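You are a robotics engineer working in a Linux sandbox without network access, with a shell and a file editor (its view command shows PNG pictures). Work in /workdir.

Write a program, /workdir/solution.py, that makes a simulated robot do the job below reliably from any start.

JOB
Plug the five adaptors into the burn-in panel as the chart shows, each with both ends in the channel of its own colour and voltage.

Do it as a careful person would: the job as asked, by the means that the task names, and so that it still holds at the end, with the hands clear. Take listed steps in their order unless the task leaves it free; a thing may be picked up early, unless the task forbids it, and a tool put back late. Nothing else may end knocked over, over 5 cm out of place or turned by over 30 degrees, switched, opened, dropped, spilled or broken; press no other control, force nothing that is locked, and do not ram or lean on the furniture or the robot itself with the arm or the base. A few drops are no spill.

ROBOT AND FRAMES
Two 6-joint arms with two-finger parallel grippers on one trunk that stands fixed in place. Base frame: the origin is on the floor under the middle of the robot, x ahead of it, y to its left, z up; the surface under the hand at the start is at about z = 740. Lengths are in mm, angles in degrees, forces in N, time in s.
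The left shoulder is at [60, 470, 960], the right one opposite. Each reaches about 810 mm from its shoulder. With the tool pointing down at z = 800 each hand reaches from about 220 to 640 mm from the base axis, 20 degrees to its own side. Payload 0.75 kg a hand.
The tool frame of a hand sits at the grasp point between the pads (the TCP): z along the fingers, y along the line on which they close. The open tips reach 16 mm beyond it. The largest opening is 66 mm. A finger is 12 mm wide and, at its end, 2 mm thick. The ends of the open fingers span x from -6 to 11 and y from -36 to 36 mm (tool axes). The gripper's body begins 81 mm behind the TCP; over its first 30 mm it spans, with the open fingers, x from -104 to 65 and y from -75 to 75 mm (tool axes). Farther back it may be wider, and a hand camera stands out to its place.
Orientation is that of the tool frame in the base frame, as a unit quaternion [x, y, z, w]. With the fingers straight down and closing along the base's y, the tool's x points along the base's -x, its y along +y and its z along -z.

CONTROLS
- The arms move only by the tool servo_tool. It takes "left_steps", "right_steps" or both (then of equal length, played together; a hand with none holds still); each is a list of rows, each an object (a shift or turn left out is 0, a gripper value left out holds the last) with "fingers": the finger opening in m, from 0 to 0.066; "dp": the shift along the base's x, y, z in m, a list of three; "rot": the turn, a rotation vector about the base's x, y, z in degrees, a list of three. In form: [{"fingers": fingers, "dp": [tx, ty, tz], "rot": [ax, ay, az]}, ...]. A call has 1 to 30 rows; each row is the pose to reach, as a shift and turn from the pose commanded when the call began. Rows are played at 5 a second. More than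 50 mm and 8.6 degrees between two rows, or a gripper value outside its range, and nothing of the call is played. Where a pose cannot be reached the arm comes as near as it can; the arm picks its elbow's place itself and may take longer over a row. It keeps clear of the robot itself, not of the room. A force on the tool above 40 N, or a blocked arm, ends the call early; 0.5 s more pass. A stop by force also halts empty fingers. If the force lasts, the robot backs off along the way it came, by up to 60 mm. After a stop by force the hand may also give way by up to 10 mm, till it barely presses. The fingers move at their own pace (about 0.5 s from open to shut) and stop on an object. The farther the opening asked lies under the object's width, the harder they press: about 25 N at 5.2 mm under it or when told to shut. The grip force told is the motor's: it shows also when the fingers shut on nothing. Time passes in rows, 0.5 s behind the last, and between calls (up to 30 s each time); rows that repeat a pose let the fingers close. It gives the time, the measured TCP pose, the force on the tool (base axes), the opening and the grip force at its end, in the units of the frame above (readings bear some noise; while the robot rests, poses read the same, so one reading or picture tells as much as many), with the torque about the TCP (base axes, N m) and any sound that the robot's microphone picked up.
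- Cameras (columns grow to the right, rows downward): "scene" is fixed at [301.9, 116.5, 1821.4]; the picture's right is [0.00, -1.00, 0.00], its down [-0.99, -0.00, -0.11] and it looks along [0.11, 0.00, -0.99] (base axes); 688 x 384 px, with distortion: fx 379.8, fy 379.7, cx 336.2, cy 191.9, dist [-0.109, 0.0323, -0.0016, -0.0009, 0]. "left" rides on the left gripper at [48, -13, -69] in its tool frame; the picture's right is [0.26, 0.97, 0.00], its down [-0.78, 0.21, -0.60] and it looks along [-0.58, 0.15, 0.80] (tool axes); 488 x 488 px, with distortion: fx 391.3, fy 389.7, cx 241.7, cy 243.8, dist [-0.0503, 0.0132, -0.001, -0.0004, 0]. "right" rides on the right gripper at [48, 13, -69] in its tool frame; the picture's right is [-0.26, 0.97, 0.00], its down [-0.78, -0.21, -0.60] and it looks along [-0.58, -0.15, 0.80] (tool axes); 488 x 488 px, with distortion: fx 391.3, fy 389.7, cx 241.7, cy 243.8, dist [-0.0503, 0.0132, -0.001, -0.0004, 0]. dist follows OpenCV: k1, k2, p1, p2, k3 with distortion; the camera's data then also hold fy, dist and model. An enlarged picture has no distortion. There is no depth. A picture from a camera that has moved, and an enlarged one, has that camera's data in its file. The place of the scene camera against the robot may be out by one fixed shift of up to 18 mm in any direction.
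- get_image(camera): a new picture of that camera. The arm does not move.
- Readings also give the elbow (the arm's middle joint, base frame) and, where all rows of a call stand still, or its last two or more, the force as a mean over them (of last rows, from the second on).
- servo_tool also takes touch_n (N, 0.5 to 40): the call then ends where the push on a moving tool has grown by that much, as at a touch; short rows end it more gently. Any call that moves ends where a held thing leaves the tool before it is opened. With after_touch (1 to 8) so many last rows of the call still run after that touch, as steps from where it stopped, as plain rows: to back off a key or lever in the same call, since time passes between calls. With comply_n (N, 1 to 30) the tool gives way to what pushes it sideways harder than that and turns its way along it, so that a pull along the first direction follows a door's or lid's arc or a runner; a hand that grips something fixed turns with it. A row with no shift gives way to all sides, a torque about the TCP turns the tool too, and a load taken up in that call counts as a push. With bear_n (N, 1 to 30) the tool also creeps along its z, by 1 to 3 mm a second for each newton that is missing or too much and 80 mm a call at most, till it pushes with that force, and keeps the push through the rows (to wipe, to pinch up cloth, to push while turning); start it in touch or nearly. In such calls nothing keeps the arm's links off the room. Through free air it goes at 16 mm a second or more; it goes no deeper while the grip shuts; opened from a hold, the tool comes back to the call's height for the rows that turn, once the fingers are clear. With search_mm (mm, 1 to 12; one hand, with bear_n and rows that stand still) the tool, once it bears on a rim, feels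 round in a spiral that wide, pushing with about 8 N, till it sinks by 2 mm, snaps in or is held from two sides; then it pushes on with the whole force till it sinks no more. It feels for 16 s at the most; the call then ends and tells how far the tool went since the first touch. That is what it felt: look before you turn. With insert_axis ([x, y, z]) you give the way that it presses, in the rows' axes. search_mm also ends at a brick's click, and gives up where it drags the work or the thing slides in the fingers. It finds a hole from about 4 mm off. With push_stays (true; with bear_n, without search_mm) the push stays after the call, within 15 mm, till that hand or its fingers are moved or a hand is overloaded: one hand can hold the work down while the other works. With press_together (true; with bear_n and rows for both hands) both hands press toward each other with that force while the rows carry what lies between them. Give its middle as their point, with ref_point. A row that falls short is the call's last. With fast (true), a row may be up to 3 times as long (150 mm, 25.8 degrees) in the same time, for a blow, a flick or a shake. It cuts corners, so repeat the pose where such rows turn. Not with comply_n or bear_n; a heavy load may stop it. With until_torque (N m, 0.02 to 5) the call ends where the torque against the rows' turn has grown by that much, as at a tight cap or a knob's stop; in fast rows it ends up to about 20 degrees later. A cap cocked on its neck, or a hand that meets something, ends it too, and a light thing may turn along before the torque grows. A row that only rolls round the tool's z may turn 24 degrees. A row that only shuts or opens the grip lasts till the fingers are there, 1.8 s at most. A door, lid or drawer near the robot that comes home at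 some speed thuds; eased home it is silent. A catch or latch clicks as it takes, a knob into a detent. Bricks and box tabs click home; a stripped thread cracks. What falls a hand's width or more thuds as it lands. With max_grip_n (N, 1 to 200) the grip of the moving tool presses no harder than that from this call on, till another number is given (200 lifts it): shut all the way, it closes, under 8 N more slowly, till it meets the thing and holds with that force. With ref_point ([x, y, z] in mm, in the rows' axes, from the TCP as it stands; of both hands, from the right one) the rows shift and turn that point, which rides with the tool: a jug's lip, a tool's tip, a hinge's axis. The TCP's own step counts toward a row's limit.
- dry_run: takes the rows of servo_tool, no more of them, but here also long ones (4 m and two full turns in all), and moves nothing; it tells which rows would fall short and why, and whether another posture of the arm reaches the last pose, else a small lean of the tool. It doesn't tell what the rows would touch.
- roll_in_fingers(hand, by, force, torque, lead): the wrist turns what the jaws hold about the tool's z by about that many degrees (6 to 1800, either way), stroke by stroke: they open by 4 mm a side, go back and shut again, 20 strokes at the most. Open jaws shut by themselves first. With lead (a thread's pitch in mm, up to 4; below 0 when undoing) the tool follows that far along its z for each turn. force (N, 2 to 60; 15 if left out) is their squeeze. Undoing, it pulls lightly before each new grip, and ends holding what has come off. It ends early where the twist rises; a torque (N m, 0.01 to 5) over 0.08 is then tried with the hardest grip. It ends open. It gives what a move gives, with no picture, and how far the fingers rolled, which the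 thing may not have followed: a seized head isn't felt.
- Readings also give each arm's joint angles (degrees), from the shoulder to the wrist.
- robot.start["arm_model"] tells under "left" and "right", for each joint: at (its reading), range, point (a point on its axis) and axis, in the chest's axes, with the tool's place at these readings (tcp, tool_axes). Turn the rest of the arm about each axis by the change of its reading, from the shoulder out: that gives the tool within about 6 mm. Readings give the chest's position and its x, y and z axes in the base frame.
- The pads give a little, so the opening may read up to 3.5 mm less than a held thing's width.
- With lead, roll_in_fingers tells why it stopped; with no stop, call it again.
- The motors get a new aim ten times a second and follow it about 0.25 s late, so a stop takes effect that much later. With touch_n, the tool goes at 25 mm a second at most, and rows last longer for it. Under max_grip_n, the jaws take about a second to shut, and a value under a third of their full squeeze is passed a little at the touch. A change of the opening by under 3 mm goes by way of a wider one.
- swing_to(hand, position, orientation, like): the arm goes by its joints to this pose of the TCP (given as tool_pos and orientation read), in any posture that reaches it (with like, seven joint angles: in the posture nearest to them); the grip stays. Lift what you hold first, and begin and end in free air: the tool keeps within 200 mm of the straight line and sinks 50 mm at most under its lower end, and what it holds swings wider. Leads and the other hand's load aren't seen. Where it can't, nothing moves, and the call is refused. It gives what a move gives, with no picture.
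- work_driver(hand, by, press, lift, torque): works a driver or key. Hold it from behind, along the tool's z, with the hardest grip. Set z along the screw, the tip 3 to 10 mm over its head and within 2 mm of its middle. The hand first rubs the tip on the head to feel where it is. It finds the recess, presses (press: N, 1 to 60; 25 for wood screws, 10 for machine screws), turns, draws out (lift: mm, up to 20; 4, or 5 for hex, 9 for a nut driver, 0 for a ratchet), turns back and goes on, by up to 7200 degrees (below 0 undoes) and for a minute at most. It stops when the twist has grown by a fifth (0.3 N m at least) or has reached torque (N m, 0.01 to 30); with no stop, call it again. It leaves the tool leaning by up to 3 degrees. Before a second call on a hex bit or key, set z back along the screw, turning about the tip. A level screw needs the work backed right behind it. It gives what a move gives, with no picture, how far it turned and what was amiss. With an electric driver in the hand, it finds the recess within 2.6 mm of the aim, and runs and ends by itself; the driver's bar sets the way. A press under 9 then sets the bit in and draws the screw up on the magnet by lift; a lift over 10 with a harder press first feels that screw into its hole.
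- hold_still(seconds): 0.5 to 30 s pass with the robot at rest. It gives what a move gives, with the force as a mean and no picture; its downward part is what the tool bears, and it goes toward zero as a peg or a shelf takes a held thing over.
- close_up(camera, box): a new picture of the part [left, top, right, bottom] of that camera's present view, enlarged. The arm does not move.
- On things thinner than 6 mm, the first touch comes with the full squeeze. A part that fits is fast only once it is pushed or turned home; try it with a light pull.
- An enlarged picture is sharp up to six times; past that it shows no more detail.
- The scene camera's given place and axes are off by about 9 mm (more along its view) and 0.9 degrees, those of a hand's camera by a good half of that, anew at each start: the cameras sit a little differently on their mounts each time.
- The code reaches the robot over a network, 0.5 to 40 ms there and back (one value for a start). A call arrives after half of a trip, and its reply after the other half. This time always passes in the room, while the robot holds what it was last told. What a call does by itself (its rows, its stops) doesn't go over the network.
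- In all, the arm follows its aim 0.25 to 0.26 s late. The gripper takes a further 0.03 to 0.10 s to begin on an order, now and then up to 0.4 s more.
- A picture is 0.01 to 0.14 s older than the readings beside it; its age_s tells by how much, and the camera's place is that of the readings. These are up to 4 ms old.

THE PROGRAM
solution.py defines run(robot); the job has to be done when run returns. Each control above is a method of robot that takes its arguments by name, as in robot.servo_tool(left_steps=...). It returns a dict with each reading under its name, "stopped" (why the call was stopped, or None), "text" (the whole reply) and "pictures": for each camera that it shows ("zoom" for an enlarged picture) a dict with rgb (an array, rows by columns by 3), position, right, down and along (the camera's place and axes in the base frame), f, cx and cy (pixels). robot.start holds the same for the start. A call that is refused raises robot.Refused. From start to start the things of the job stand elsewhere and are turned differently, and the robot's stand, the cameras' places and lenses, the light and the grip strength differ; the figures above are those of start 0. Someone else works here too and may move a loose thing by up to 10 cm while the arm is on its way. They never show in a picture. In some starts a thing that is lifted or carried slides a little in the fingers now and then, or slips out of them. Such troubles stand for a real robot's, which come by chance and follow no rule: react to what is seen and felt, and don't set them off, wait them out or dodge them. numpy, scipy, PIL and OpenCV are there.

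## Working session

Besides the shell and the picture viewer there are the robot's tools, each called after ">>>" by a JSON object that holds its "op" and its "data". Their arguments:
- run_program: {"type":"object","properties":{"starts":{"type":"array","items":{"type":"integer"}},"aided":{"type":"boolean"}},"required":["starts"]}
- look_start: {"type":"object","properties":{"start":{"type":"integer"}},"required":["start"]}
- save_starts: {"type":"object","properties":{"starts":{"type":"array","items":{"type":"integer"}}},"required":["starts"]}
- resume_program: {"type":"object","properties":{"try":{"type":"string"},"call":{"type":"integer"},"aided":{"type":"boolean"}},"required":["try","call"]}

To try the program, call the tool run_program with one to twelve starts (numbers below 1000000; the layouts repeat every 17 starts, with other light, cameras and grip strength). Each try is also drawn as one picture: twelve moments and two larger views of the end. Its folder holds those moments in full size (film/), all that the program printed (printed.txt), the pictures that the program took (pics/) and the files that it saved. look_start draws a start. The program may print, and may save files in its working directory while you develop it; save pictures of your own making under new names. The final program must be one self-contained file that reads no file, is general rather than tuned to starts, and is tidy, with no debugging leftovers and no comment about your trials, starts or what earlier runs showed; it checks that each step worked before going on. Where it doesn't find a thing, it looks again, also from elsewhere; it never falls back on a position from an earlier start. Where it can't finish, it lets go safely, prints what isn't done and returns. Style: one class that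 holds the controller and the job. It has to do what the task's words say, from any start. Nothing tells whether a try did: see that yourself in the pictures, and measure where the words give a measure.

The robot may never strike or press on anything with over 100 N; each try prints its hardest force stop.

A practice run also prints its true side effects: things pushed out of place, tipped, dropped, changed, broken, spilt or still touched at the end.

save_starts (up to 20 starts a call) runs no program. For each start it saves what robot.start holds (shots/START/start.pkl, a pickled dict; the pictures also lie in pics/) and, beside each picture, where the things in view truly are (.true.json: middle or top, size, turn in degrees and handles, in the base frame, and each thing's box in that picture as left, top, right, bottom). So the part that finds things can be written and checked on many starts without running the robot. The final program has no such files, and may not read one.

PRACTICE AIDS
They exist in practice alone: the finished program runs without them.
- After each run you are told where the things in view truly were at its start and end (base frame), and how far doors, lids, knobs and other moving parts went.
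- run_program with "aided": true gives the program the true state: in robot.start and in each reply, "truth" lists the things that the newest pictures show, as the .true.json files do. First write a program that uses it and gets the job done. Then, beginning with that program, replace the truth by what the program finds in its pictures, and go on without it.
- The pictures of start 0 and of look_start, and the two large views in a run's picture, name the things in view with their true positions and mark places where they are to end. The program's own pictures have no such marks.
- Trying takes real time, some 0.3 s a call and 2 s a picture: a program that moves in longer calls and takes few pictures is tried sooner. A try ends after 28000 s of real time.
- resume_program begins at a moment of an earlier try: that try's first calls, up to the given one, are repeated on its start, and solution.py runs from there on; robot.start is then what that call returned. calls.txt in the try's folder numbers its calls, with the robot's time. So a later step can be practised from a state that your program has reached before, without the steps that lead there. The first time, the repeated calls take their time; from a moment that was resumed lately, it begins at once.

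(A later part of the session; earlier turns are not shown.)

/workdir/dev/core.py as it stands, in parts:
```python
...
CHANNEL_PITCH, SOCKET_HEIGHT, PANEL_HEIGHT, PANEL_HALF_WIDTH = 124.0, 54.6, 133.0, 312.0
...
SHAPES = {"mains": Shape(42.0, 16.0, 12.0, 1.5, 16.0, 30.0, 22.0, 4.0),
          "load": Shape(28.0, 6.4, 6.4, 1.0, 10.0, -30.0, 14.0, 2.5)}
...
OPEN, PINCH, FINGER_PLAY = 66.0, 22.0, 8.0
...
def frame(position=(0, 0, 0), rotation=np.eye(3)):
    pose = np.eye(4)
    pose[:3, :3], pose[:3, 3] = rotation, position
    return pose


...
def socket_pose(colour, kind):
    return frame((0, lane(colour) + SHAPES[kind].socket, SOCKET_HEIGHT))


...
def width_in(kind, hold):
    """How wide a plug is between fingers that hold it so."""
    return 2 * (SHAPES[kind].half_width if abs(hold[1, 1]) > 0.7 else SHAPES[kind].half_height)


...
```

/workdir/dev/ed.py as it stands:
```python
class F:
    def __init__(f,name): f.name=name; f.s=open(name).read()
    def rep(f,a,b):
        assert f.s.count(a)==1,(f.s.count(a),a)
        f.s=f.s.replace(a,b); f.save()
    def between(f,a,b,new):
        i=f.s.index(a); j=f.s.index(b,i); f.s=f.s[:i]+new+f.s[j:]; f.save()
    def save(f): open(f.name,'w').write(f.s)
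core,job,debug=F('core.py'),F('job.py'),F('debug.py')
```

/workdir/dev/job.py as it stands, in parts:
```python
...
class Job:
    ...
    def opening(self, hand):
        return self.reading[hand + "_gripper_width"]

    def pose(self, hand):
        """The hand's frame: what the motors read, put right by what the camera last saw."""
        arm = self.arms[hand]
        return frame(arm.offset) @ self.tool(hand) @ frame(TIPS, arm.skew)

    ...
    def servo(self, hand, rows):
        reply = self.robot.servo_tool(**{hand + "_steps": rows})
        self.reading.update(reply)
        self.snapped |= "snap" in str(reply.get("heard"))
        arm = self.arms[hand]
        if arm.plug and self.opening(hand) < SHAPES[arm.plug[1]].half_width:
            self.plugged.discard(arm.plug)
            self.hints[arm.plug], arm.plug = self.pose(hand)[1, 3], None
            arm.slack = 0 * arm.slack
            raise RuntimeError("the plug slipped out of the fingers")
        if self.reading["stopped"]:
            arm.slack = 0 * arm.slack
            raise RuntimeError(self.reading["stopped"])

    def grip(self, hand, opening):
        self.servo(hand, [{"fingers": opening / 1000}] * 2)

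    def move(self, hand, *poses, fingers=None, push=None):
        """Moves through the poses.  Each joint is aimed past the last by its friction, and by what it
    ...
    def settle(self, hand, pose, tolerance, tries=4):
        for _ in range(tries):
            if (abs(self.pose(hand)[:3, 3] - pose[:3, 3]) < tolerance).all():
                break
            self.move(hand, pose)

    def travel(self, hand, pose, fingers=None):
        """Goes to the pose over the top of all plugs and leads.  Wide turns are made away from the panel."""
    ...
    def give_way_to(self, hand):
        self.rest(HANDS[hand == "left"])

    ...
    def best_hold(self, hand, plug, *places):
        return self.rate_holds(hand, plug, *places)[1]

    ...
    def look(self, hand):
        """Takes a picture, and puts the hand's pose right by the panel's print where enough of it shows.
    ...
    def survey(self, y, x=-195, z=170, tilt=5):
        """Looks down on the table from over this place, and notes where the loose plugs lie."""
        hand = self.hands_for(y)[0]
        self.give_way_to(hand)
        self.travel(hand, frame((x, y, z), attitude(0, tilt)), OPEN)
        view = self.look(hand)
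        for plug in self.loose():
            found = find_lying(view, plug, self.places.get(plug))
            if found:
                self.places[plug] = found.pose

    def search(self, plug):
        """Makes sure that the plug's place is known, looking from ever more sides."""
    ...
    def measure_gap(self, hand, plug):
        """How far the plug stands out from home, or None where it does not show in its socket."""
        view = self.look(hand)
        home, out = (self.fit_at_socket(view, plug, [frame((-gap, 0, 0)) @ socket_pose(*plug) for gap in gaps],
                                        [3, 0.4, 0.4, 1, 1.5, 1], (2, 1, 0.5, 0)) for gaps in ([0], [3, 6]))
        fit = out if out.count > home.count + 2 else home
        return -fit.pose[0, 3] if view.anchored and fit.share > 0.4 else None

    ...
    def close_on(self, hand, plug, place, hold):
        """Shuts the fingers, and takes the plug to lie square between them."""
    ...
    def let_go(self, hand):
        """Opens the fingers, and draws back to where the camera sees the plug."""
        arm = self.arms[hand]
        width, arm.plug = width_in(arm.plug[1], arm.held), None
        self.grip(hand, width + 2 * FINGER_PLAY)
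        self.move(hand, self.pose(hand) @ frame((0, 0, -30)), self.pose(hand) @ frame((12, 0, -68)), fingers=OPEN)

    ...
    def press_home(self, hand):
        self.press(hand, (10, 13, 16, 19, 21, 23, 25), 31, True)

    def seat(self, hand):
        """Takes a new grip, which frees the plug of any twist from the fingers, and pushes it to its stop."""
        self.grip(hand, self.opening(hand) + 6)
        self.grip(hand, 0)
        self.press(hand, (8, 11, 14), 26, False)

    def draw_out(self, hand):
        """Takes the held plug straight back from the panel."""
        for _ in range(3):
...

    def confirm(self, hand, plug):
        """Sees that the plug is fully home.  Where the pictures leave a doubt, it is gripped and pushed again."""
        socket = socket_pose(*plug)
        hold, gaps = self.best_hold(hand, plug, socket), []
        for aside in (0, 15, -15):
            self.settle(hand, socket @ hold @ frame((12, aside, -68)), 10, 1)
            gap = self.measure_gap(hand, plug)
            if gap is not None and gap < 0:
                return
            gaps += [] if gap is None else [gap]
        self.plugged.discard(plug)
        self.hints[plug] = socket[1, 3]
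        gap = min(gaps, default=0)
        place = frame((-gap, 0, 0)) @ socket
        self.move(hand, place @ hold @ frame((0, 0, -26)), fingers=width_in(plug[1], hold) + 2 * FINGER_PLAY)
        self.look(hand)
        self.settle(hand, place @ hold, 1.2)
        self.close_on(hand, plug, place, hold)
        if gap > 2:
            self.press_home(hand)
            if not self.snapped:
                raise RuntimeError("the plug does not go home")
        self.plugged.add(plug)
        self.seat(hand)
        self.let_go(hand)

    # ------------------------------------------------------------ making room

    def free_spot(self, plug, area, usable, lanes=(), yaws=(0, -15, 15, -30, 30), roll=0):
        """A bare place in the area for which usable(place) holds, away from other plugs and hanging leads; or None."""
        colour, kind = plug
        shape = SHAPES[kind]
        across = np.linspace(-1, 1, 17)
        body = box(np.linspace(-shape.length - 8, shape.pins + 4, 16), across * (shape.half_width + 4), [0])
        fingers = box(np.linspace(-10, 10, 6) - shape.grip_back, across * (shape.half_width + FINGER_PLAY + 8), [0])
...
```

>>> {"op": "run_program", "data": {"starts": [56,1009,1017,1023,1027,1041,1045,1052,1064,1030,1079,1024]}}

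```text
start 56: the program ran to its end; ended at 517 s after 487 calls; force stops 0; side effects: none; picture: runs/028_start56/film.png
truly, at the start (base frame, mm): adaptor lead middle [327.0, 214.0, 743.0]; mains adaptor middle [454.0, 261.0, 752.0], turned -82.0 degrees; barrel plug middle [465.0, 210.0, 746.0], turned -82.0 degrees; adaptor lead middle [348.0, 389.0, 743.0]; mains adaptor middle [469.0, 447.0, 752.0], turned -76.0 degrees; barrel plug middle [485.0, 397.0, 746.0], turned -76.0 degrees; adaptor lead middle [342.0, 30.0, 743.0]; mains adaptor middle [473.0, 62.0, 752.0], turned -88.0 degrees; barrel plug middle [479.0, 11.0, 746.0], turned -88.0 degrees; adaptor lead middle [353.0, -69.0, 743.0]; mains adaptor middle [486.0, -52.0, 752.0], turned -94.0 degrees; barrel plug middle [486.0, -104.0, 746.0], turned -94.0 degrees; adaptor lead middle [300.0, 133.0, 743.0]; mains adaptor middle [431.0, 164.0, 752.0], turned -88.0 degrees; barrel plug middle [436.0, 112.0, 746.0], turned -88.0 degrees
truly, at the end (base frame, mm): adaptor lead middle [399.0, 383.0, 767.0]; mains adaptor middle [527.0, 408.0, 795.0], turned -90.0 degrees; barrel plug middle [531.0, 348.0, 795.0], turned -90.0 degrees; adaptor lead middle [399.0, 249.0, 766.0]; mains adaptor middle [527.0, 284.0, 795.0], turned -90.0 degrees; barrel plug middle [530.0, 224.0, 795.0], turned -90.0 degrees; adaptor lead middle [398.0, 133.0, 767.0]; mains adaptor middle [526.0, 159.0, 795.0], turned -89.0 degrees; barrel plug middle [531.0, 100.0, 795.0], turned -89.0 degrees; adaptor lead middle [399.0, 10.0, 767.0]; mains adaptor middle [527.0, 36.0, 795.0], turned -90.0 degrees; barrel plug middle [531.0, -24.0, 795.0], turned -91.0 degrees; adaptor lead middle [400.0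, -134.0, 767.0]; mains adaptor middle [527.0, -88.0, 795.0], turned -91.0 degrees; barrel plug middle [531.0, -148.0, 795.0], turned -90.0 degrees; bus bar middle [358.0, -375.0, 755.0], turned -90.0 degrees
All five adaptors are plugged in.

start 1009: the program ran to its end; ended at 494 s after 460 calls; force stops 0; side effects: none; picture: runs/028_start1009/film.png
truly, at the start (base frame, mm): adaptor lead middle [268.0, 280.0, 743.0]; mains adaptor middle [401.0, 260.0, 752.0], turned -110.0 degrees; barrel plug middle [387.0, 210.0, 746.0], turned -110.0 degrees; adaptor lead middle [320.0, 385.0, 743.0]; mains adaptor middle [454.0, 397.0, 752.0], turned -96.0 degrees; barrel plug middle [452.0, 345.0, 746.0], turned -96.0 degrees; adaptor lead middle [305.0, 17.0, 743.0]; mains adaptor middle [434.0, 53.0, 752.0], turned -86.0 degrees; barrel plug middle [442.0, 2.0, 746.0], turned -86.0 degrees; adaptor lead middle [282.0, -168.0, 743.0]; mains adaptor middle [392.0, -90.0, 752.0], turned -66.0 degrees; barrel plug middle [416.0, -136.0, 746.0], turned -66.0 degrees; adaptor lead middle [364.0, 105.0, 743.0]; mains adaptor middle [475.0, 182.0, 752.0], turned -67.0 degrees; barrel plug middle [499.0, 136.0, 746.0], turned -67.0 degrees
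truly, at the end (base frame, mm): adaptor lead middle [399.0, 383.0, 767.0]; mains adaptor middle [527.0, 408.0, 795.0], turned -90.0 degrees; barrel plug middle [531.0, 348.0, 795.0], turned -89.0 degrees; adaptor lead middle [399.0, 262.0, 767.0]; mains adaptor middle [527.0, 284.0, 795.0], turned -90.0 degrees; barrel plug middle [531.0, 224.0, 795.0], turned -89.0 degrees; adaptor lead middle [399.0, 135.0, 768.0]; mains adaptor middle [527.0, 160.0, 795.0], turned -89.0 degrees; barrel plug middle [530.0, 100.0, 795.0], turned -88.0 degrees; adaptor lead middle [399.0, 10.0, 766.0]; mains adaptor middle [527.0, 36.0, 795.0], turned -90.0 degrees; barrel plug middle [531.0, -24.0, 795.0], turned -91.0 degrees; adaptor lead middle [399.0, -124.0, 766.0]; mains adaptor middle [527.0, -88.0, 795.0], turned -90.0 degrees; barrel plug middle [531.0, -148.0, 795.0], turned -91.0 degrees; bus bar middle [358.0, -375.0, 755.0], turned -90.0 degrees
All five adaptors are plugged in.

start 1017: the program ran to its end; ended at 489 s after 451 calls; force stops 0; side effects: none; picture: runs/028_start1017/film.png
truly, at the start (base frame, mm): adaptor lead middle [317.0, 301.0, 743.0]; mains adaptor middle [447.0, 267.0, 752.0], turned -116.0 degrees; barrel plug middle [427.0, 219.0, 746.0], turned -116.0 degrees; adaptor lead middle [325.0, 442.0, 743.0]; mains adaptor middle [459.0, 425.0, 752.0], turned -109.0 degrees; barrel plug middle [446.0, 375.0, 746.0], turned -109.0 degrees; adaptor lead middle [275.0, 25.0, 743.0]; mains adaptor middle [408.0, 46.0, 752.0], turned -93.0 degrees; barrel plug middle [410.0, -6.0, 746.0], turned -93.0 degrees; adaptor lead middle [343.0, -111.0, 743.0]; mains adaptor middle [474.0, -78.0, 752.0], turned -87.0 degrees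; barrel plug middle [480.0, -130.0, 746.0], turned -87.0 degrees; adaptor lead middle [300.0, 141.0, 743.0]; mains adaptor middle [435.0, 146.0, 752.0], turned -99.0 degrees; barrel plug middle [430.0, 95.0, 746.0], turned -99.0 degrees
truly, at the end (base frame, mm): adaptor lead middle [399.0, 383.0, 767.0]; mains adaptor middle [527.0, 408.0, 795.0], turned -90.0 degrees; barrel plug middle [531.0, 348.0, 795.0], turned -90.0 degrees; adaptor lead middle [399.0, 249.0, 767.0]; mains adaptor middle [527.0, 284.0, 795.0], turned -90.0 degrees; barrel plug middle [531.0, 224.0, 795.0], turned -90.0 degrees; adaptor lead middle [399.0, 139.0, 767.0]; mains adaptor middle [527.0, 160.0, 796.0], turned -90.0 degrees; barrel plug middle [531.0, 100.0, 795.0], turned -89.0 degrees; adaptor lead middle [399.0, 13.0, 768.0]; mains adaptor middle [527.0, 36.0, 795.0], turned -90.0 degrees; barrel plug middle [530.0, -24.0, 796.0], turned -92.0 degrees; adaptor lead middle [399.0, -123.0, 766.0]; mains adaptor middle [527.0, -88.0, 795.0], turned -91.0 degrees; barrel plug middle [530.0, -148.0, 795.0], turned -90.0 degrees; bus bar middle [358.0, -375.0, 755.0], turned -90.0 degrees
All five adaptors are plugged in.

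start 1023: the program ran to its end; ended at 519 s after 481 calls; force stops 0; side effects: none; picture: runs/028_start1023/film.png
truly, at the start (base frame, mm): adaptor lead middle [360.0, 270.0, 743.0]; mains adaptor middle [492.0, 297.0, 752.0], turned -90.0 degrees; barrel plug middle [496.0, 245.0, 746.0], turned -90.0 degrees; adaptor lead middle [324.0, 384.0, 743.0]; mains adaptor middle [453.0, 420.0, 752.0], turned -86.0 degrees; barrel plug middle [461.0, 369.0, 746.0], turned -86.0 degrees; adaptor lead middle [341.0, -20.0, 743.0]; mains adaptor middle [473.0, 6.0, 752.0], turned -90.0 degrees; barrel plug middle [477.0, -46.0, 746.0], turned -90.0 degrees; adaptor lead middle [270.0, -134.0, 743.0]; mains adaptor middle [402.0, -107.0, 752.0], turned -90.0 degrees; barrel plug middle [406.0, -159.0, 746.0], turned -90.0 degrees; adaptor lead middle [336.0, 129.0, 743.0]; mains adaptor middle [471.0, 127.0, 752.0], turned -103.0 degrees; barrel plug middle [463.0, 75.0, 746.0], turned -103.0 degrees
truly, at the end (base frame, mm): adaptor lead middle [399.0, 383.0, 766.0]; mains adaptor middle [527.0, 408.0, 795.0], turned -89.0 degrees; barrel plug middle [531.0, 348.0, 795.0], turned -90.0 degrees; adaptor lead middle [399.0, 253.0, 767.0]; mains adaptor middle [527.0, 284.0, 795.0], turned -90.0 degrees; barrel plug middle [531.0, 224.0, 795.0], turned -89.0 degrees; adaptor lead middle [399.0, 137.0, 767.0]; mains adaptor middle [527.0, 160.0, 795.0], turned -89.0 degrees; barrel plug middle [531.0, 100.0, 795.0], turned -90.0 degrees; adaptor lead middle [399.0, 8.0, 768.0]; mains adaptor middle [527.0, 36.0, 795.0], turned -89.0 degrees; barrel plug middle [531.0, -24.0, 795.0], turned -91.0 degrees; adaptor lead middle [400.0,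 -131.0, 766.0]; mains adaptor middle [527.0, -88.0, 795.0], turned -90.0 degrees; barrel plug middle [531.0, -148.0, 795.0], turned -91.0 degrees; bus bar middle [358.0, -375.0, 755.0], turned -90.0 degrees
All five adaptors are plugged in.

start 1027: the program ran to its end; ended at 719 s after 663 calls; force stops 0; side effects: none; picture: runs/028_start1027/film.png
truly, at the start (base frame, mm): adaptor lead middle [302.0, 184.0, 743.0]; mains adaptor middle [411.0, 257.0, 752.0], turned -66.0 degrees; barrel plug middle [441.0, 214.0, 746.0], turned -71.0 degrees; adaptor lead middle [307.0, 356.0, 743.0]; mains adaptor middle [441.0, 370.0, 752.0], turned -96.0 degrees; barrel plug middle [439.0, 318.0, 746.0], turned -96.0 degrees; adaptor lead middle [312.0, 64.0, 743.0]; mains adaptor middle [441.0, 21.0, 752.0], turned -119.0 degrees; barrel plug middle [418.0, -25.0, 746.0], turned -120.0 degrees; adaptor lead middle [320.0, -77.0, 743.0]; mains adaptor middle [449.0, -115.0, 752.0], turned -118.0 degrees; barrel plug middle [428.0, -163.0, 746.0], turned -118.0 degrees; adaptor lead middle [336.0, 97.0, 744.0]; mains adaptor middle [457.0, 157.0, 752.0], turned -76.0 degrees; barrel plug middle [474.0, 108.0, 746.0], turned -76.0 degrees; bus bar middle [358.0, -375.0, 755.0], turned -90.0 degrees
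truly, at the end (base frame, mm): adaptor lead middle [399.0, 382.0, 767.0]; mains adaptor middle [527.0, 408.0, 795.0], turned -90.0 degrees; barrel plug middle [531.0, 348.0, 795.0], turned -90.0 degrees; adaptor lead middle [400.0, 263.0, 767.0]; mains adaptor middle [527.0, 284.0, 795.0], turned -89.0 degrees; barrel plug middle [531.0, 224.0, 795.0], turned -89.0 degrees; adaptor lead middle [406.0, 133.0, 763.0]; mains adaptor middle [527.0, 160.0, 795.0], turned -90.0 degrees; barrel plug middle [531.0, 100.0, 795.0], turned -89.0 degrees; adaptor lead middle [398.0, 10.0, 766.0]; mains adaptor middle [526.0, 35.0, 795.0], turned -89.0 degrees; barrel plug middle [530.0, -23.0, 795.0], turned -93.0 degrees; adaptor lead middle [399.0, -125.0, 766.0]; mains adaptor middle [527.0, -88.0, 795.0], turned -90.0 degrees; barrel plug middle [530.0, -148.0, 795.0], turned -92.0 degrees; bus bar middle [358.0, -375.0, 755.0], turned -90.0 degrees
red load: the plug has moved
All five adaptors are plugged in.

start 1041: the program ran to its end; ended at 491 s after 461 calls; force stops 0; side effects: none; picture: runs/028_start1041/film.png
truly, at the start (base frame, mm): adaptor lead middle [270.0, 238.0, 744.0]; mains adaptor middle [404.0, 255.0, 752.0], turned -96.0 degrees; barrel plug middle [404.0, 203.0, 746.0], turned -94.0 degrees; adaptor lead middle [355.0, 307.0, 743.0]; mains adaptor middle [478.0, 371.0, 752.0], turned -73.0 degrees; barrel plug middle [489.0, 319.0, 746.0], turned -70.0 degrees; adaptor lead middle [312.0, -26.0, 743.0]; mains adaptor middle [431.0, 37.0, 752.0], turned -74.0 degrees; barrel plug middle [449.0, -12.0, 746.0], turned -74.0 degrees; adaptor lead middle [272.0, -113.0, 743.0]; mains adaptor middle [402.0, -78.0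, 752.0], turned -87.0 degrees; barrel plug middle [409.0, -129.0, 746.0], turned -87.0 degrees; adaptor lead middle [361.0, 139.0, 743.0]; mains adaptor middle [491.0, 172.0, 752.0], turned -88.0 degrees; barrel plug middle [497.0, 120.0, 746.0], turned -88.0 degrees
truly, at the end (base frame, mm): adaptor lead middle [399.0, 381.0, 767.0]; mains adaptor middle [527.0, 407.0, 795.0], turned -89.0 degrees; barrel plug middle [531.0, 348.0, 795.0], turned -90.0 degrees; adaptor lead middle [399.0, 247.0, 766.0]; mains adaptor middle [527.0, 284.0, 795.0], turned -89.0 degrees; barrel plug middle [531.0, 224.0, 795.0], turned -89.0 degrees; adaptor lead middle [399.0, 133.0, 767.0]; mains adaptor middle [527.0, 160.0, 795.0], turned -89.0 degrees; barrel plug middle [531.0, 99.0, 795.0], turned -88.0 degrees; adaptor lead middle [399.0, 11.0, 767.0]; mains adaptor middle [527.0, 36.0, 795.0], turned -90.0 degrees; barrel plug middle [531.0, -24.0, 795.0], turned -90.0 degrees; adaptor lead middle [400.0, -108.0, 766.0]; mains adaptor middle [527.0, -88.0, 795.0], turned -91.0 degrees; barrel plug middle [531.0, -148.0, 795.0], turned -90.0 degrees; bus bar middle [358.0, -375.0, 755.0], turned -90.0 degrees
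All five adaptors are plugged in.

start 1045: the program ran to its end; ended at 620 s after 557 calls; force stops 0; side effects: none; picture: runs/028_start1045/film.png
truly, at the start (base frame, mm): adaptor lead middle [328.0, 219.0, 744.0]; mains adaptor middle [447.0, 282.0, 752.0], turned -73.0 degrees; barrel plug middle [465.0, 233.0, 746.0], turned -74.0 degrees; adaptor lead middle [323.0, 344.0, 743.0]; mains adaptor middle [443.0, 404.0, 752.0], turned -75.0 degrees; barrel plug middle [460.0, 355.0, 746.0], turned -75.0 degrees; adaptor lead middle [299.0, -47.0, 743.0]; mains adaptor middle [424.0, 1.0, 752.0], turned -81.0 degrees; barrel plug middle [437.0, -50.0, 746.0], turned -81.0 degrees; adaptor lead middle [327.0, -190.0, 743.0]; mains adaptor middle [440.0, -116.0, 752.0], turned -69.0 degrees; barrel plug middle [462.0, -163.0, 746.0], turned -69.0 degrees; adaptor lead middle [350.0, 186.0, 744.0]; mains adaptor middle [488.0, 176.0, 752.0], turned -107.0 degrees; barrel plug middle [470.0, 127.0, 746.0], turned -97.0 degrees; bar holder middle [390.0, -375.0, 744.0], turned -90.0 degrees
truly, at the end (base frame, mm): adaptor lead middle [399.0, 379.0, 766.0]; mains adaptor middle [527.0, 408.0, 795.0], turned -90.0 degrees; barrel plug middle [531.0, 348.0, 795.0], turned -90.0 degrees; adaptor lead middle [399.0, 250.0, 767.0]; mains adaptor middle [527.0, 284.0, 795.0], turned -90.0 degrees; barrel plug middle [531.0, 224.0, 795.0], turned -90.0 degrees; adaptor lead middle [399.0, 136.0, 767.0]; mains adaptor middle [527.0, 160.0, 795.0], turned -89.0 degrees; barrel plug middle [531.0, 100.0, 795.0], turned -89.0 degrees; adaptor lead middle [399.0, 11.0, 768.0]; mains adaptor middle [527.0, 36.0, 795.0], turned -90.0 degrees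; barrel plug middle [531.0, -24.0, 795.0], turned -91.0 degrees; adaptor lead middle [401.0, -125.0, 765.0]; mains adaptor middle [527.0, -88.0, 795.0], turned -91.0 degrees; barrel plug middle [530.0, -148.0, 795.0], turned -91.0 degrees; bus bar middle [358.0, -375.0, 755.0], turned -90.0 degrees
All five adaptors are plugged in.

start 1052: the program ran to its end; ended at 708 s after 621 calls; force stops 0; side effects: none; picture: runs/028_start1052/film.png
truly, at the start (base frame, mm): adaptor lead middle [358.0, 270.0, 743.0]; mains adaptor middle [489.0, 303.0, 752.0], turned -87.0 degrees; barrel plug middle [495.0, 251.0, 746.0], turned -88.0 degrees; adaptor lead middle [366.0, 445.0, 743.0]; mains adaptor middle [494.0, 406.0, 752.0], turned -118.0 degrees; barrel plug middle [473.0, 359.0, 746.0], turned -118.0 degrees; adaptor lead middle [345.0, -56.0, 744.0]; mains adaptor middle [434.0, 45.0, 752.0], turned -53.0 degrees; barrel plug middle [468.0, 6.0, 746.0], turned -53.0 degrees; adaptor lead middle [308.0, -110.0, 743.0]; mains adaptor middle [442.0, -110.0, 752.0], turned -100.0 degrees; barrel plug middle [436.0, -162.0, 746.0], turned -100.0 degrees; adaptor lead middle [341.0, 152.0, 743.0]; mains adaptor middle [469.0, 195.0, 752.0], turned -83.0 degrees; barrel plug middle [479.0, 144.0, 746.0], turned -83.0 degrees
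truly, at the end (base frame, mm): adaptor lead middle [399.0, 383.0, 767.0]; mains adaptor middle [527.0, 408.0, 795.0], turned -90.0 degrees; barrel plug middle [531.0, 348.0, 795.0], turned -90.0 degrees; adaptor lead middle [399.0, 255.0, 766.0]; mains adaptor middle [527.0, 284.0, 795.0], turned -90.0 degrees; barrel plug middle [531.0, 224.0, 795.0], turned -90.0 degrees; adaptor lead middle [400.0, 133.0, 766.0]; mains adaptor middle [527.0, 160.0, 795.0], turned -90.0 degrees; barrel plug middle [531.0, 100.0, 795.0], turned -89.0 degrees; adaptor lead middle [425.0, 20.0, 765.0]; mains adaptor middle [527.0, 36.0, 795.0], turned -90.0 degrees; barrel plug middle [531.0, -24.0, 795.0], turned -91.0 degrees; adaptor lead middle [399.0, -119.0, 765.0]; mains adaptor middle [527.0, -88.0, 795.0], turned -91.0 degrees; barrel plug middle [531.0, -148.0, 795.0], turned -90.0 degrees; bus bar middle [358.0, -375.0, 755.0], turned -90.0 degrees
red mains: the plug slipped out of the fingers
yellow mains: the plug slipped out of the fingers
All five adaptors are plugged in.

start 1064: the program ran to its end; ended at 667 s after 592 calls; force stops 0; side effects: none; picture: runs/028_start1064/film.png
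truly, at the start (base frame, mm): adaptor lead middle [347.0, 198.0, 743.0]; mains adaptor middle [453.0, 268.0, 752.0], turned -55.0 degrees; barrel plug middle [485.0, 228.0, 746.0], turned -55.0 degrees; adaptor lead middle [325.0, 383.0, 743.0]; mains adaptor middle [444.0, 446.0, 752.0], turned -74.0 degrees; barrel plug middle [462.0, 397.0, 746.0], turned -74.0 degrees; adaptor lead middle [307.0, -37.0, 743.0]; mains adaptor middle [424.0, 30.0, 752.0], turned -72.0 degrees; barrel plug middle [444.0, -19.0, 746.0], turned -72.0 degrees; adaptor lead middle [346.0, -211.0, 743.0]; mains adaptor middle [455.0, -150.0, 752.0], turned -58.0 degrees; barrel plug middle [486.0, -192.0, 746.0], turned -58.0 degrees; adaptor lead middle [302.0, 115.0, 743.0]; mains adaptor middle [429.0, 161.0, 752.0], turned -81.0 degrees; barrel plug middle [440.0, 110.0, 746.0], turned -81.0 degrees; bus bar middle [358.0, -375.0, 755.0], turned -90.0 degrees
truly, at the end (base frame, mm): adaptor lead middle [403.0, 400.0, 767.0]; mains adaptor middle [527.0, 408.0, 795.0], turned -90.0 degrees; barrel plug middle [531.0, 348.0, 795.0], turned -90.0 degrees; adaptor lead middle [399.0, 254.0, 767.0]; mains adaptor middle [527.0, 284.0, 795.0], turned -90.0 degrees; barrel plug middle [531.0, 224.0, 795.0], turned -90.0 degrees; adaptor lead middle [399.0, 138.0, 767.0]; mains adaptor middle [527.0, 160.0, 795.0], turned -89.0 degrees; barrel plug middle [531.0, 100.0, 795.0], turned -89.0 degrees; adaptor lead middle [402.0, 28.0, 765.0]; mains adaptor middle [527.0, 36.0, 795.0], turned -90.0 degrees; barrel plug middle [529.0, -24.0, 795.0], turned -90.0 degrees; adaptor lead middle [399.0, -125.0, 767.0]; mains adaptor middle [527.0, -88.0, 795.0], turned -91.0 degrees;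 barrel plug middle [531.0, -148.0, 795.0], turned -91.0 degrees; bus bar middle [358.0, -375.0, 755.0], turned -90.0 degrees
yellow load: the plug slipped out of the fingers
yellow load: the plug was not found
yellow load: the plug was not found
yellow load: the plug was not found
Not plugged in: yellow load

start 1030: the program ran to its end; ended at 534 s after 475 calls; force stops 0; side effects: none; picture: runs/028_start1030/film.png
truly, at the start (base frame, mm): adaptor lead middle [347.0, 198.0, 743.0]; mains adaptor middle [453.0, 268.0, 752.0], turned -55.0 degrees; barrel plug middle [485.0, 228.0, 746.0], turned -55.0 degrees; adaptor lead middle [325.0, 383.0, 743.0]; mains adaptor middle [444.0, 446.0, 752.0], turned -74.0 degrees; barrel plug middle [462.0, 397.0, 746.0], turned -74.0 degrees; adaptor lead middle [307.0, -37.0, 743.0]; mains adaptor middle [424.0, 30.0, 752.0], turned -72.0 degrees; barrel plug middle [444.0, -19.0, 746.0], turned -72.0 degrees; adaptor lead middle [346.0, -211.0, 743.0]; mains adaptor middle [455.0, -150.0, 752.0], turned -58.0 degrees; barrel plug middle [486.0, -192.0, 746.0], turned -58.0 degrees; adaptor lead middle [302.0, 115.0, 743.0]; mains adaptor middle [429.0, 161.0, 752.0], turned -81.0 degrees; barrel plug middle [440.0, 110.0, 746.0], turned -81.0 degrees
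truly, at the end (base frame, mm): adaptor lead middle [403.0, 402.0, 767.0]; mains adaptor middle [527.0, 408.0, 795.0], turned -90.0 degrees; barrel plug middle [531.0, 348.0, 795.0], turned -90.0 degrees; adaptor lead middle [399.0, 254.0, 767.0]; mains adaptor middle [527.0, 284.0, 795.0], turned -90.0 degrees; barrel plug middle [531.0, 224.0, 795.0], turned -89.0 degrees; adaptor lead middle [399.0, 137.0, 767.0]; mains adaptor middle [527.0, 160.0, 795.0], turned -89.0 degrees; barrel plug middle [531.0, 100.0, 795.0], turned -89.0 degrees; adaptor lead middle [404.0, 31.0, 766.0]; mains adaptor middle [527.0, 36.0, 795.0], turned -89.0 degrees; barrel plug middle [531.0, -24.0, 795.0], turned -91.0 degrees; adaptor lead middle [399.0, -110.0, 766.0]; mains adaptor middle [527.0, -88.0, 795.0], turned -90.0 degrees; barrel plug middle [531.0, -148.0, 795.0], turned -91.0 degrees; bus bar middle [358.0, -375.0, 755.0], turned -90.0 degrees
All five adaptors are plugged in.

start 1079: the program ran to its end; ended at 620 s after 573 calls; force stops 0; side effects: none; picture: runs/028_start1079/film.png
truly, at the start (base frame, mm): adaptor lead middle [328.0, 219.0, 744.0]; mains adaptor middle [447.0, 282.0, 752.0], turned -73.0 degrees; barrel plug middle [465.0, 233.0, 746.0], turned -74.0 degrees; adaptor lead middle [323.0, 344.0, 743.0]; mains adaptor middle [443.0, 404.0, 752.0], turned -75.0 degrees; barrel plug middle [460.0, 355.0, 746.0], turned -75.0 degrees; adaptor lead middle [299.0, -47.0, 743.0]; mains adaptor middle [424.0, 1.0, 752.0], turned -81.0 degrees; barrel plug middle [437.0, -50.0, 746.0], turned -81.0 degrees; adaptor lead middle [327.0, -190.0, 743.0]; mains adaptor middle [440.0, -116.0, 752.0], turned -69.0 degrees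; barrel plug middle [462.0, -163.0, 746.0], turned -69.0 degrees; adaptor lead middle [350.0, 186.0, 744.0]; mains adaptor middle [488.0, 176.0, 752.0], turned -107.0 degrees; barrel plug middle [470.0, 127.0, 746.0], turned -97.0 degrees; bus bar middle [358.0, -375.0, 755.0], turned -90.0 degrees
truly, at the end (base frame, mm): adaptor lead middle [399.0, 380.0, 766.0]; mains adaptor middle [527.0, 408.0, 795.0], turned -90.0 degrees; barrel plug middle [531.0, 348.0, 795.0], turned -90.0 degrees; adaptor lead middle [399.0, 249.0, 767.0]; mains adaptor middle [527.0, 284.0, 795.0], turned -89.0 degrees; barrel plug middle [531.0, 224.0, 795.0], turned -89.0 degrees; adaptor lead middle [399.0, 135.0, 768.0]; mains adaptor middle [527.0, 160.0, 795.0], turned -90.0 degrees; barrel plug middle [531.0, 100.0, 795.0], turned -89.0 degrees; adaptor lead middle [399.0, 10.0, 767.0]; mains adaptor middle [527.0, 36.0, 795.0], turned -89.0 degrees; barrel plug middle [531.0, -24.0, 795.0], turned -90.0 degrees; adaptor lead middle [400.0, -120.0, 765.0]; mains adaptor middle [527.0, -88.0, 795.0], turned -90.0 degrees; barrel plug middle [531.0, -148.0, 795.0], turned -91.0 degrees; bus bar middle [358.0, -375.0, 755.0], turned -90.0 degrees
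All five adaptors are plugged in.

start 1024: the program ran to its end; ended at 519 s after 506 calls; force stops 0; side effects: none; picture: runs/028_start1024/film.png
truly, at the start (base frame, mm): adaptor lead middle [270.0, 238.0, 744.0]; mains adaptor middle [404.0, 255.0, 752.0], turned -96.0 degrees; barrel plug middle [404.0, 203.0, 746.0], turned -94.0 degrees; adaptor lead middle [355.0, 307.0, 743.0]; mains adaptor middle [478.0, 371.0, 752.0], turned -73.0 degrees; barrel plug middle [489.0, 319.0, 746.0], turned -70.0 degrees; adaptor lead middle [312.0, -26.0, 743.0]; mains adaptor middle [431.0, 37.0, 752.0], turned -74.0 degrees; barrel plug middle [449.0, -12.0, 746.0], turned -74.0 degrees; adaptor lead middle [272.0, -112.0, 743.0]; mains adaptor middle [402.0, -78.0, 752.0], turned -86.0 degrees; barrel plug middle [409.0, -129.0, 746.0], turned -87.0 degrees; adaptor lead middle [360.0, 139.0, 743.0]; mains adaptor middle [491.0, 172.0, 752.0], turned -88.0 degrees; barrel plug middle [497.0, 120.0, 746.0], turned -88.0 degrees
truly, at the end (base frame, mm): adaptor lead middle [399.0, 382.0, 767.0]; mains adaptor middle [527.0, 408.0, 795.0], turned -90.0 degrees; barrel plug middle [531.0, 348.0, 795.0], turned -90.0 degrees; adaptor lead middle [399.0, 249.0, 767.0]; mains adaptor middle [527.0, 284.0, 795.0], turned -90.0 degrees; barrel plug middle [531.0, 224.0, 795.0], turned -90.0 degrees; adaptor lead middle [399.0, 134.0, 767.0]; mains adaptor middle [527.0, 160.0, 795.0], turned -89.0 degrees; barrel plug middle [531.0, 100.0, 795.0], turned -89.0 degrees; adaptor lead middle [399.0, 9.0, 767.0]; mains adaptor middle [527.0, 36.0, 795.0], turned -89.0 degrees; barrel plug middle [531.0, -24.0, 795.0], turned -91.0 degrees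; adaptor lead middle [399.0, -128.0, 766.0]; mains adaptor middle [527.0, -88.0, 795.0], turned -91.0 degrees; barrel plug middle [531.0, -148.0, 795.0], turned -90.0 degrees; bus bar middle [358.0, -375.0, 755.0], turned -90.0 degrees
All five adaptors are plugged in.
```

```bash
cd /workdir/dev; grep -n -B22 -A8 "slipped" ../runs/028_start1064/trace.txt | cut -c1-170; echo; grep -B8 -A6 "slipped" ../runs/028_start1052/trace.txt | cut -c1-170; echo; grep -B10 -A10 "TROUBLE" ../runs/028_start1027/trace.txt | cut -c1-170
```

```text
443-  464    grip 11.4 [-14.3   0.   -2.5]
444-  464   insert right
445-  469    MISS right [ -46.3 -154.    80.1] [ -0.8  -4.4 -11. ] [-0.6  0.6  0.1] [51.7, 53.4, 0.0, 52.3, -21.5, 61.5, 56.7]
446-  469     look 95 r 45 0.96  [ -47.7 -158.7   69.5] d [-0.6 -0.3  0.3] [-0.1 -0.1  0. ]
447-  469    held [-16.4   0.3  -1.1] (-31 -159 71 y1)
448-  470     look 96 r 49 0.98  [ -33.8 -154.9   50.3] d [-0.1 -0.2  0.1] [ 0.  -0.2 -0.1]
449-  470    held [-16.9   0.4  -0.7] (-17 -155 51 y0)
450-  471     . None [-5.3 -0.  -1.2] [-7.4, -8.1, 1.0]
451-  472     . None [-3.4  1.6 -1.3] [-6.9, -8.4, 0.6]
452-  472     . 0 [ 0.8  2.4 -1.3] [1.8, 0.9, 0.7]
453-  474     . 1.5 [ 3.6 -0.2 -1.4] [5.8, 8.2, -2.1]
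454-  475     . 3 [3.4 0.3 1.1] [-12.6, -12.7, -5.2]
455-  475     . 5 [3.9 0.2 1.3] [-1.9, 2.3, -6.0]
456-  476     . 8 [6.  0.2 2.1] [-7.5, -2.8, -4.9]
457-  476    find_way_in -> True
458-  477     . 10 [9.4 1.  1.7] [-23.1, -17.1, 4.2]
459-  478     . 13 [9.3 1.  1.8] [-21.4, -15.6, -3.6]
460-  479     . 16 [9.6 1.1 1.9] [-8.7, 3.0, -1.6]
461-  480     . 19 [11.5  0.9  1.5] [-15.1, -5.6, -4.7]
462-  481     HEARD snap
463-  481     . 21 [12.5  1.4  2.7] [-27.1, -16.3, -4.1]
464-  483     . 1 [12.5  0.7  2.9] [-3.2, -2.3, 0.8]
465:  485     TROUBLE the plug slipped out of the fingers
466-  485  recover 
467-  486  survey -180 -195
468-  488   look 97 r 164 0.95  [-191.9 -178.2  174.7] d [-0.3  1.  -0.1] [0.3 0.3 0.4]
469-  488  places
470-  488  survey -70 -195
471-  490   MISS right [-200. -420.  190.] [-0.4 -3.1  5.9] [ 0.5  0.2 -0.5] [31.6, -1.0, 0.0, 111.9, 0.2, 69.1, 29.3]
472-  492   look 98 l 197 0.96  [-195.6  -70.   166.9] d [-0.9 -0.2  1.4] [ 0.1 -0.   0. ]
473-  492  places

  237   pick_up right red mains 24
  243    MISS right [-261.4  -86.5   65.7] [  2.9  -6.9 -11.1] [-2.6 -0.5  0.4] [77.6, 55.1, 0.0, 53.1, -29.8, 76.6, 98.6]
  243    look 52 r 335 0.99  [-256.4  -96.2   55.1] d [ 2.1 -2.8  0.4] [-2.9  0.5  0.8]
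  243    found fit x [-1.2  0.3 -4.7 -0.   0.   0.5] n 104 share 0.93 shown 1.00 (-203 -102 13 y-15) score 2.44
  244    MISS right [-234.5  -93.8   32.3] [6.7 0.9 2.5] [ 0.  -0.4 -0.3] [74.5, 55.4, 0.0, 56.3, -30.3, 67.8, 101.6]
  244    look 53 r 263 1.0  [-227.5  -93.3   34.9] d [ 0.2 -0.4  0.1] [ 0.1 -0.2 -0.5]
  247    grip 30.9 [-23.1   0.   -5.5]
  247   insert right
  249    TROUBLE the plug slipped out of the fingers
  249  recover 
  250  survey -70 -195
  256   MISS left [-195.  -70.  170.] [-2.4  4.4 -8.2] [ 1.2  0.3 -0.5] [56.8, 29.4, 0.0, 74.7, -5.1, 74.4, 54.8]
  256   look 54 l 363 1.0  [-196.8  -66.   161.5] d [ 0.6 -0.4 -0.3] [-0.1 -0.4  0.1]
  256  places whim(-38 173 12 y3) blum(-34 270 12 y-28) blul(-59 224 6 y-29) whil(-30 121 6 y2) blam(-96 -78 18 y38 p-0 r49) blal(-113 -164 7 y14) yell(-95 -385 6 y-22) y
  256  survey -180 -195
--
  591    MISS right [-200. -420.  190.] [ 6.4  3.9 11.8] [ 1.  -0.2 -1.1] [35.2, -2.1, 0.0, 111.6, -0.8, 66.0, 36.7]
  594    MISS left [-147.7 -140.9   65.5] [-3.8  8.  -7.8] [ 1.8 -0.1 -0.4] [62.9, 47.7, 0.0, 65.7, -25.7, 59.7, 71.6]
  594    look 120 l 250 1.0  [-151.7 -132.3   58.2] d [-0.2  0.6  0.5] [-0.1  0.3  0. ]
  594    found fit x [0.1 0.5 0.2 0.  0.  0.2] n 90 share 0.95 shown 1.00 (-87 -140 12 y0) score 2.59
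  596    MISS left [-119.4 -140.5   32. ] [ 4.2  2.1 -3.8] [-0.1  0.1  0.8] [59.7, 54.7, 0.0, 58.0, -24.8, 57.8, 69.7]
  596    look 121 l 151 1.0  [-115.1 -138.4   28.2] d [ 0.1  0.  -0.1] [-0.1 -0.2 -0.1]
  599    grip 31.0 [-21.3   0.   -3.6]
  599   insert left
  602    TROUBLE the plug slipped out of the fingers
  602  recover 
  603  survey -70 -195
  605   MISS left [-195.  -70.  170.] [ 0.1 -5.5  4. ] [-0.2 -0.5  0.3] [57.1, 29.8, 0.0, 71.6, -4.7, 76.0, 55.7]
  605   look 122 l 259 1.0  [-195.   -76.3  174.1] d [-0.1 -0.8  0. ] [ 0.1 -0.1  0.2]
  605  places yell(-95 -380 7 y-23) yelm(-95 -148 12 y44)
  605  plug_in yellow mains

   84    MISS left [-177.   -62.4   68.2] [ 2.7 -7.2  3. ] [-0.7 -0.  -0.7] [55.8, 34.7, 0.0, 85.4, -10.2, 52.1, 26.8]
   84    look 19 l 297 1.0  [-175.7  -70.    71.5] d [-1.4 -0.5  0.3] [ 0.2  0.1 -0.1]
   84    found fit x [-1.2  0.2  4.6 -0.   0.  -0.1] n 49 share 0.65 shown 1.00 (-136 -87 12 y-35) score 2.36
   84   free_spot -> (-63 -25 6 y0)
   84   pick_up left red load 24
   89    MISS left [-236.    93.9   61.3] [-0.6  1.1  9.2] [ 1.8 -0.5 -0.4] [55.0, 23.8, 0.0, 108.8, -20.3, 65.2, 130.0]
   89    look 20 l 0 0.0 UNANCHORED [-236.7   95.    70.6] d [0. 0. 0.] [ 0. -0. -0.]
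   89    found fit x [-2.9 -6.9  3.3 -3.5  8.7  2.9] n 33 share 0.75 shown 1.00 (-198 159 11 y73 p-3 r-0) score 2.09
   91    MISS left [-205.3  133.8   31. ] [ 5.8 -2.   1.2] [-0.3 -0.6  0.2] [47.3, 29.7, 0.0, 108.7, -23.5, 60.2, 133.4]
   91    look 21 l 0 0.0 UNANCHORED [-199.4  131.8   32.2] d [0. 0. 0.] [-0.  0.  0.]
   91    TROUBLE the plug has moved
   91   recover 
   92   survey 80 -195
   96    MISS left [-160.    91.1  112. ] [ 0.1  1.3 -7.3] [0.5 2.3 0.5] [40.2, 18.2, 0.0, 105.9, -8.8, 54.2, 42.3]
   97    look 22 l 325 1.0  [-194.1   75.2  171.6] d [-0.1 -2.3 -2.1] [-0.8  1.2 -0.7]
   97   survey 230 -195
  100    look 23 l 252 1.0  [-193.9  229.2  172.1] d [ 2.2  1.9 -0.3] [ 0.4 -1.3  0.2]
  100   survey -70 -195
  104    look 24 l 339 1.0  [-200.2  -69.   165.3] d [-4.1 -1.7  0.1] [-0.2  2.5 -1. ]
  104   survey -180 -195
  110    look 25 r 334 1.0  [-198.5 -180.2  165.9] d [ 0.1 -0.1 -0.1] [ 0.  -0.1  0.7]
```

```bash
cd /workdir/dev; cat > an19.py <<'E'
import glob,re,numpy as np
out={'mains':[],'load':[]}
for f in glob.glob('../runs/02[128]_*/trace.txt'):
    kind=None;held=None;snap=False
    for l in open(f):
        if m:=re.search(r'pick_up \w+ \w+ (mains|load)',l): kind=m.group(1)
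        if m:=re.search(r'held \[(.*?)\]',l): held=np.array(m.group(1).split(),float)
        if 'HEARD snap' in l: snap=True
        if snap and (m:=re.search(r'\. 1 \[(.*?)\]',l)):
            d=np.array(m.group(1).split(),float); out[kind].append([*(held+d-[16 if kind=='mains' else 10,0,0]),*held]); snap=False
for k,v in out.items():
    v=np.array(v); print(k,len(v)); print(np.round(np.percentile(v,[0,1,5,50,95,99,100],axis=0),1))
E
python an19.py
```

```text
Traceback (most recent call last):
  File "/workdir/dev/an19.py", line 10, in <module>
    d=np.array(m.group(1).split(),float); out[kind].append([*(held+d-[16 if kind=='mains' else 10,0,0]),*held]); snap=False
                                                              ~~~~^~
TypeError: unsupported operand type(s) for +: 'NoneType' and 'float'
```

```bash
cd /workdir/dev; sed -i "s/if snap and (m:=/if snap and held is not None and (m:=/" an19.py; python an19.py; grep -m3 "held" ../runs/021_start35/trace.txt; ls -d ../runs/02[2-9]* | head -30
```

```text
mains 115
[[-24.5  -0.9  -5.5 -25.1  -0.3  -5.8]
 [-24.3  -0.9  -5.3 -24.6  -0.2  -5.6]
 [-23.4  -0.8  -5.1 -24.   -0.1  -5.2]
 [-21.8   0.1  -3.6 -22.3   0.   -4.1]
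 [-20.1   0.7  -2.2 -20.7   0.3  -2.4]
 [-19.5   1.    0.8 -20.3   0.4   0.7]
 [-18.8   1.1   2.  -20.2   0.4   1.4]]
load 115
[[-18.7  -1.4  -6.4 -18.   -0.3  -6.2]
 [-17.5  -1.4  -5.7 -17.5  -0.3  -5.7]
 [-16.3  -1.2  -5.  -17.   -0.2  -4.9]
 [-13.7   0.   -2.9 -14.7   0.   -2.4]
 [-11.6   1.   -0.2 -12.5   0.3   0.1]
 [-10.    1.4   2.5 -11.5   0.4   1.3]
 [ -8.5   1.4   4.5 -10.8   0.4   1.9]]
../runs/022_start51
../runs/022_start52
../runs/022_start53
../runs/022_start54
../runs/022_start55
../runs/022_start56
../runs/022_start57
../runs/022_start58
../runs/022_start59
../runs/022_start60
../runs/022_start61
../runs/022_start62
../runs/028_start1009
../runs/028_start1017
../runs/028_start1023
../runs/028_start1024
../runs/028_start1027
../runs/028_start1030
../runs/028_start1041
../runs/028_start1045
../runs/028_start1052
../runs/028_start1064
../runs/028_start1079
../runs/028_start56
```

```bash
cd /workdir/dev; cat > e.py <<'E'
from ed import *
job.rep('''            self.plugged.discard(arm.plug)
            self.hints[arm.plug], arm.plug''','''            self.hints[arm.plug], arm.plug''')
job.rep('''        self.grip(hand, self.opening(hand) + 6)
        self.grip(hand, 0)
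''','''        self.grip(hand, self.opening(hand) + 6)
        too_high = self.pose(hand)[2, 3] - SOCKET_HEIGHT + SHAPES[self.arms[hand].plug[1]].grip_down
        if too_high > 2:
            self.move(hand, frame((0, 0, -too_high)) @ self.pose(hand))
        self.grip(hand, 0)
''')
job.rep('''                                        [3, 0.4, 0.4, 1, 1.5, 1], (2, 1, 0.5, 0)) for gaps in ([0], [3, 6]))
''','''                                        [3, 0.4, 0.4, 1, 1.5, 1], (2, 1, 0.5, 0))
                     for gaps in ([0], np.arange(3, SHAPES[plug[1]].pins, 3)))
''')
job.between('''    def confirm(self, hand, plug):''','''    # ------------------------------------------------------------ making room''','''    def least_gap(self, hand, plug, hold):
        """The gap at a plug's socket, seen from up to three sides."""
        gaps = []
        for aside in (0, 15, -15):
            self.settle(hand, socket_pose(*plug) @ hold @ frame((12, aside, -68)), 10, 1)
            if (gap := self.measure_gap(hand, plug)) is not None:
                gaps.append(gap)
                if gap < 0:
                    break
        return min(gaps, default=None)

    def confirm(self, hand, plug):
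        """Sees that the plug is fully home.  Where the pictures leave a doubt, it is gripped and pushed again."""
        socket = socket_pose(*plug)
        hold = self.best_hold(hand, plug, socket)
        gap = self.least_gap(hand, plug, hold)
        if gap is not None and gap < 0:
            return
        self.plugged.discard(plug)
        self.hints[plug] = socket[1, 3]
        place = frame((-(gap or 0), 0, 0)) @ socket
        self.move(hand, place @ hold @ frame((0, 0, -26)), fingers=width_in(plug[1], hold) + 2 * FINGER_PLAY)
        self.look(hand)
        self.settle(hand, place @ hold, 1.2)
        self.close_on(hand, plug, place, hold)
        if gap is None or gap > 2:
            self.press_home(hand)
        self.plugged.add(plug)
        self.seat(hand)
        self.let_go(hand)
        if (self.least_gap(hand, plug, hold) or 0) > 2:
            raise RuntimeError("the plug does not go home")

''')
job.rep('''        self.give_way_to(hand)
        self.travel(hand, socket_pose(*plug) @ self.best_hold''','''        self.plugged.add(plug)
        self.give_way_to(hand)
        self.travel(hand, socket_pose(*plug) @ self.best_hold''')
E
python e.py; grep -h "measure_gap ->" ../runs/02[128]_*/trace.txt | awk '{print $NF}' | sort -n | uniq -c | awk '{printf "%s:%s ",$2,$1}'; echo; grep -c "" /dev/null; for f in ../runs/02[128]_*/trace.txt; do awk '/ confirm /{c=1} / (pick_up|plug_in|check|survey) /{c=0} c&&/ grip /{print FILENAME, $0}' $f; done; sed -n '/def run(self)/,$p' job.py
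```

```text
-1.8:1 -1.5:3 -1.4:4 -1.3:4 -1.2:9 -1.1:31 -1.0:35 -0.9:85 -0.8:71 -0.7:62 -0.6:68 -0.5:38 -0.4:25 -0.3:11 -0.2:4 -0.1:3 -0.0:4 y-0):73 y-1):38 y0):98 y1):39 y2):4 0.1:1 0.2:2 0.5:1 0.7:1 1.2:1 2.2:1 
0
../runs/021_start37/trace.txt   346    grip 11.3 [-15.4   0.   -3.4]
../runs/021_start47/trace.txt   258    grip 11.4 [-14.4   0.   -2.9]
../runs/021_start48/trace.txt   239    grip 11.6 [-14.    0.   -3.4]
../runs/021_start50/trace.txt   499    grip 11.5 [-13.8   0.   -3. ]
    def run(self):
        try:
            for hand in HANDS:
                self.calibrate(hand)
        except (RuntimeError, self.robot.Refused) as trouble:
            return print(f"Nothing is done: {trouble}")
        for y in SURVEY:
            self.attempt("survey", self.survey, y)
        colours = sorted(COLOURS, key=lambda colour: self.places.get((colour, "mains"), np.eye(4))[1, 3])
        for count, colour in enumerate(colours):
            self.attempt(colour + " lead", self.view_lead, colour)
            for other in colours[max(count - 2, 0):count]:
                self.attempt(f"{colour} and {other} leads", self.part_leads, (colour, other))
        for _ in range(3):
            while plugs := [plug for plug in self.loose() if self.tries[plug] < TRIES]:
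                missing = [plug for plug in plugs if plug not in self.places]
                if missing:
                    self.tries[missing[0]] += 0 if self.attempt(" ".join(missing[0]), self.search, missing[0]) else 5
                    continue
                plug = self.next_plug(plugs)
                self.tries[plug] += 1
                self.attempt(" ".join(plug), self.advance, plug)
            if all([self.attempt(" ".join(plug), self.check, plug)
                    for plug in sorted(self.plugged, key=lambda plug: socket_pose(*plug)[1, 3])]):
                break
        for hand in HANDS:
            self.attempt(hand + " hand", self.rest, hand)
        print("Not plugged in: " + ", ".join(map(" ".join, self.loose())) if self.loose() else "All five adaptors are plugged in.")


def run(robot):
    Job(robot).run()
```

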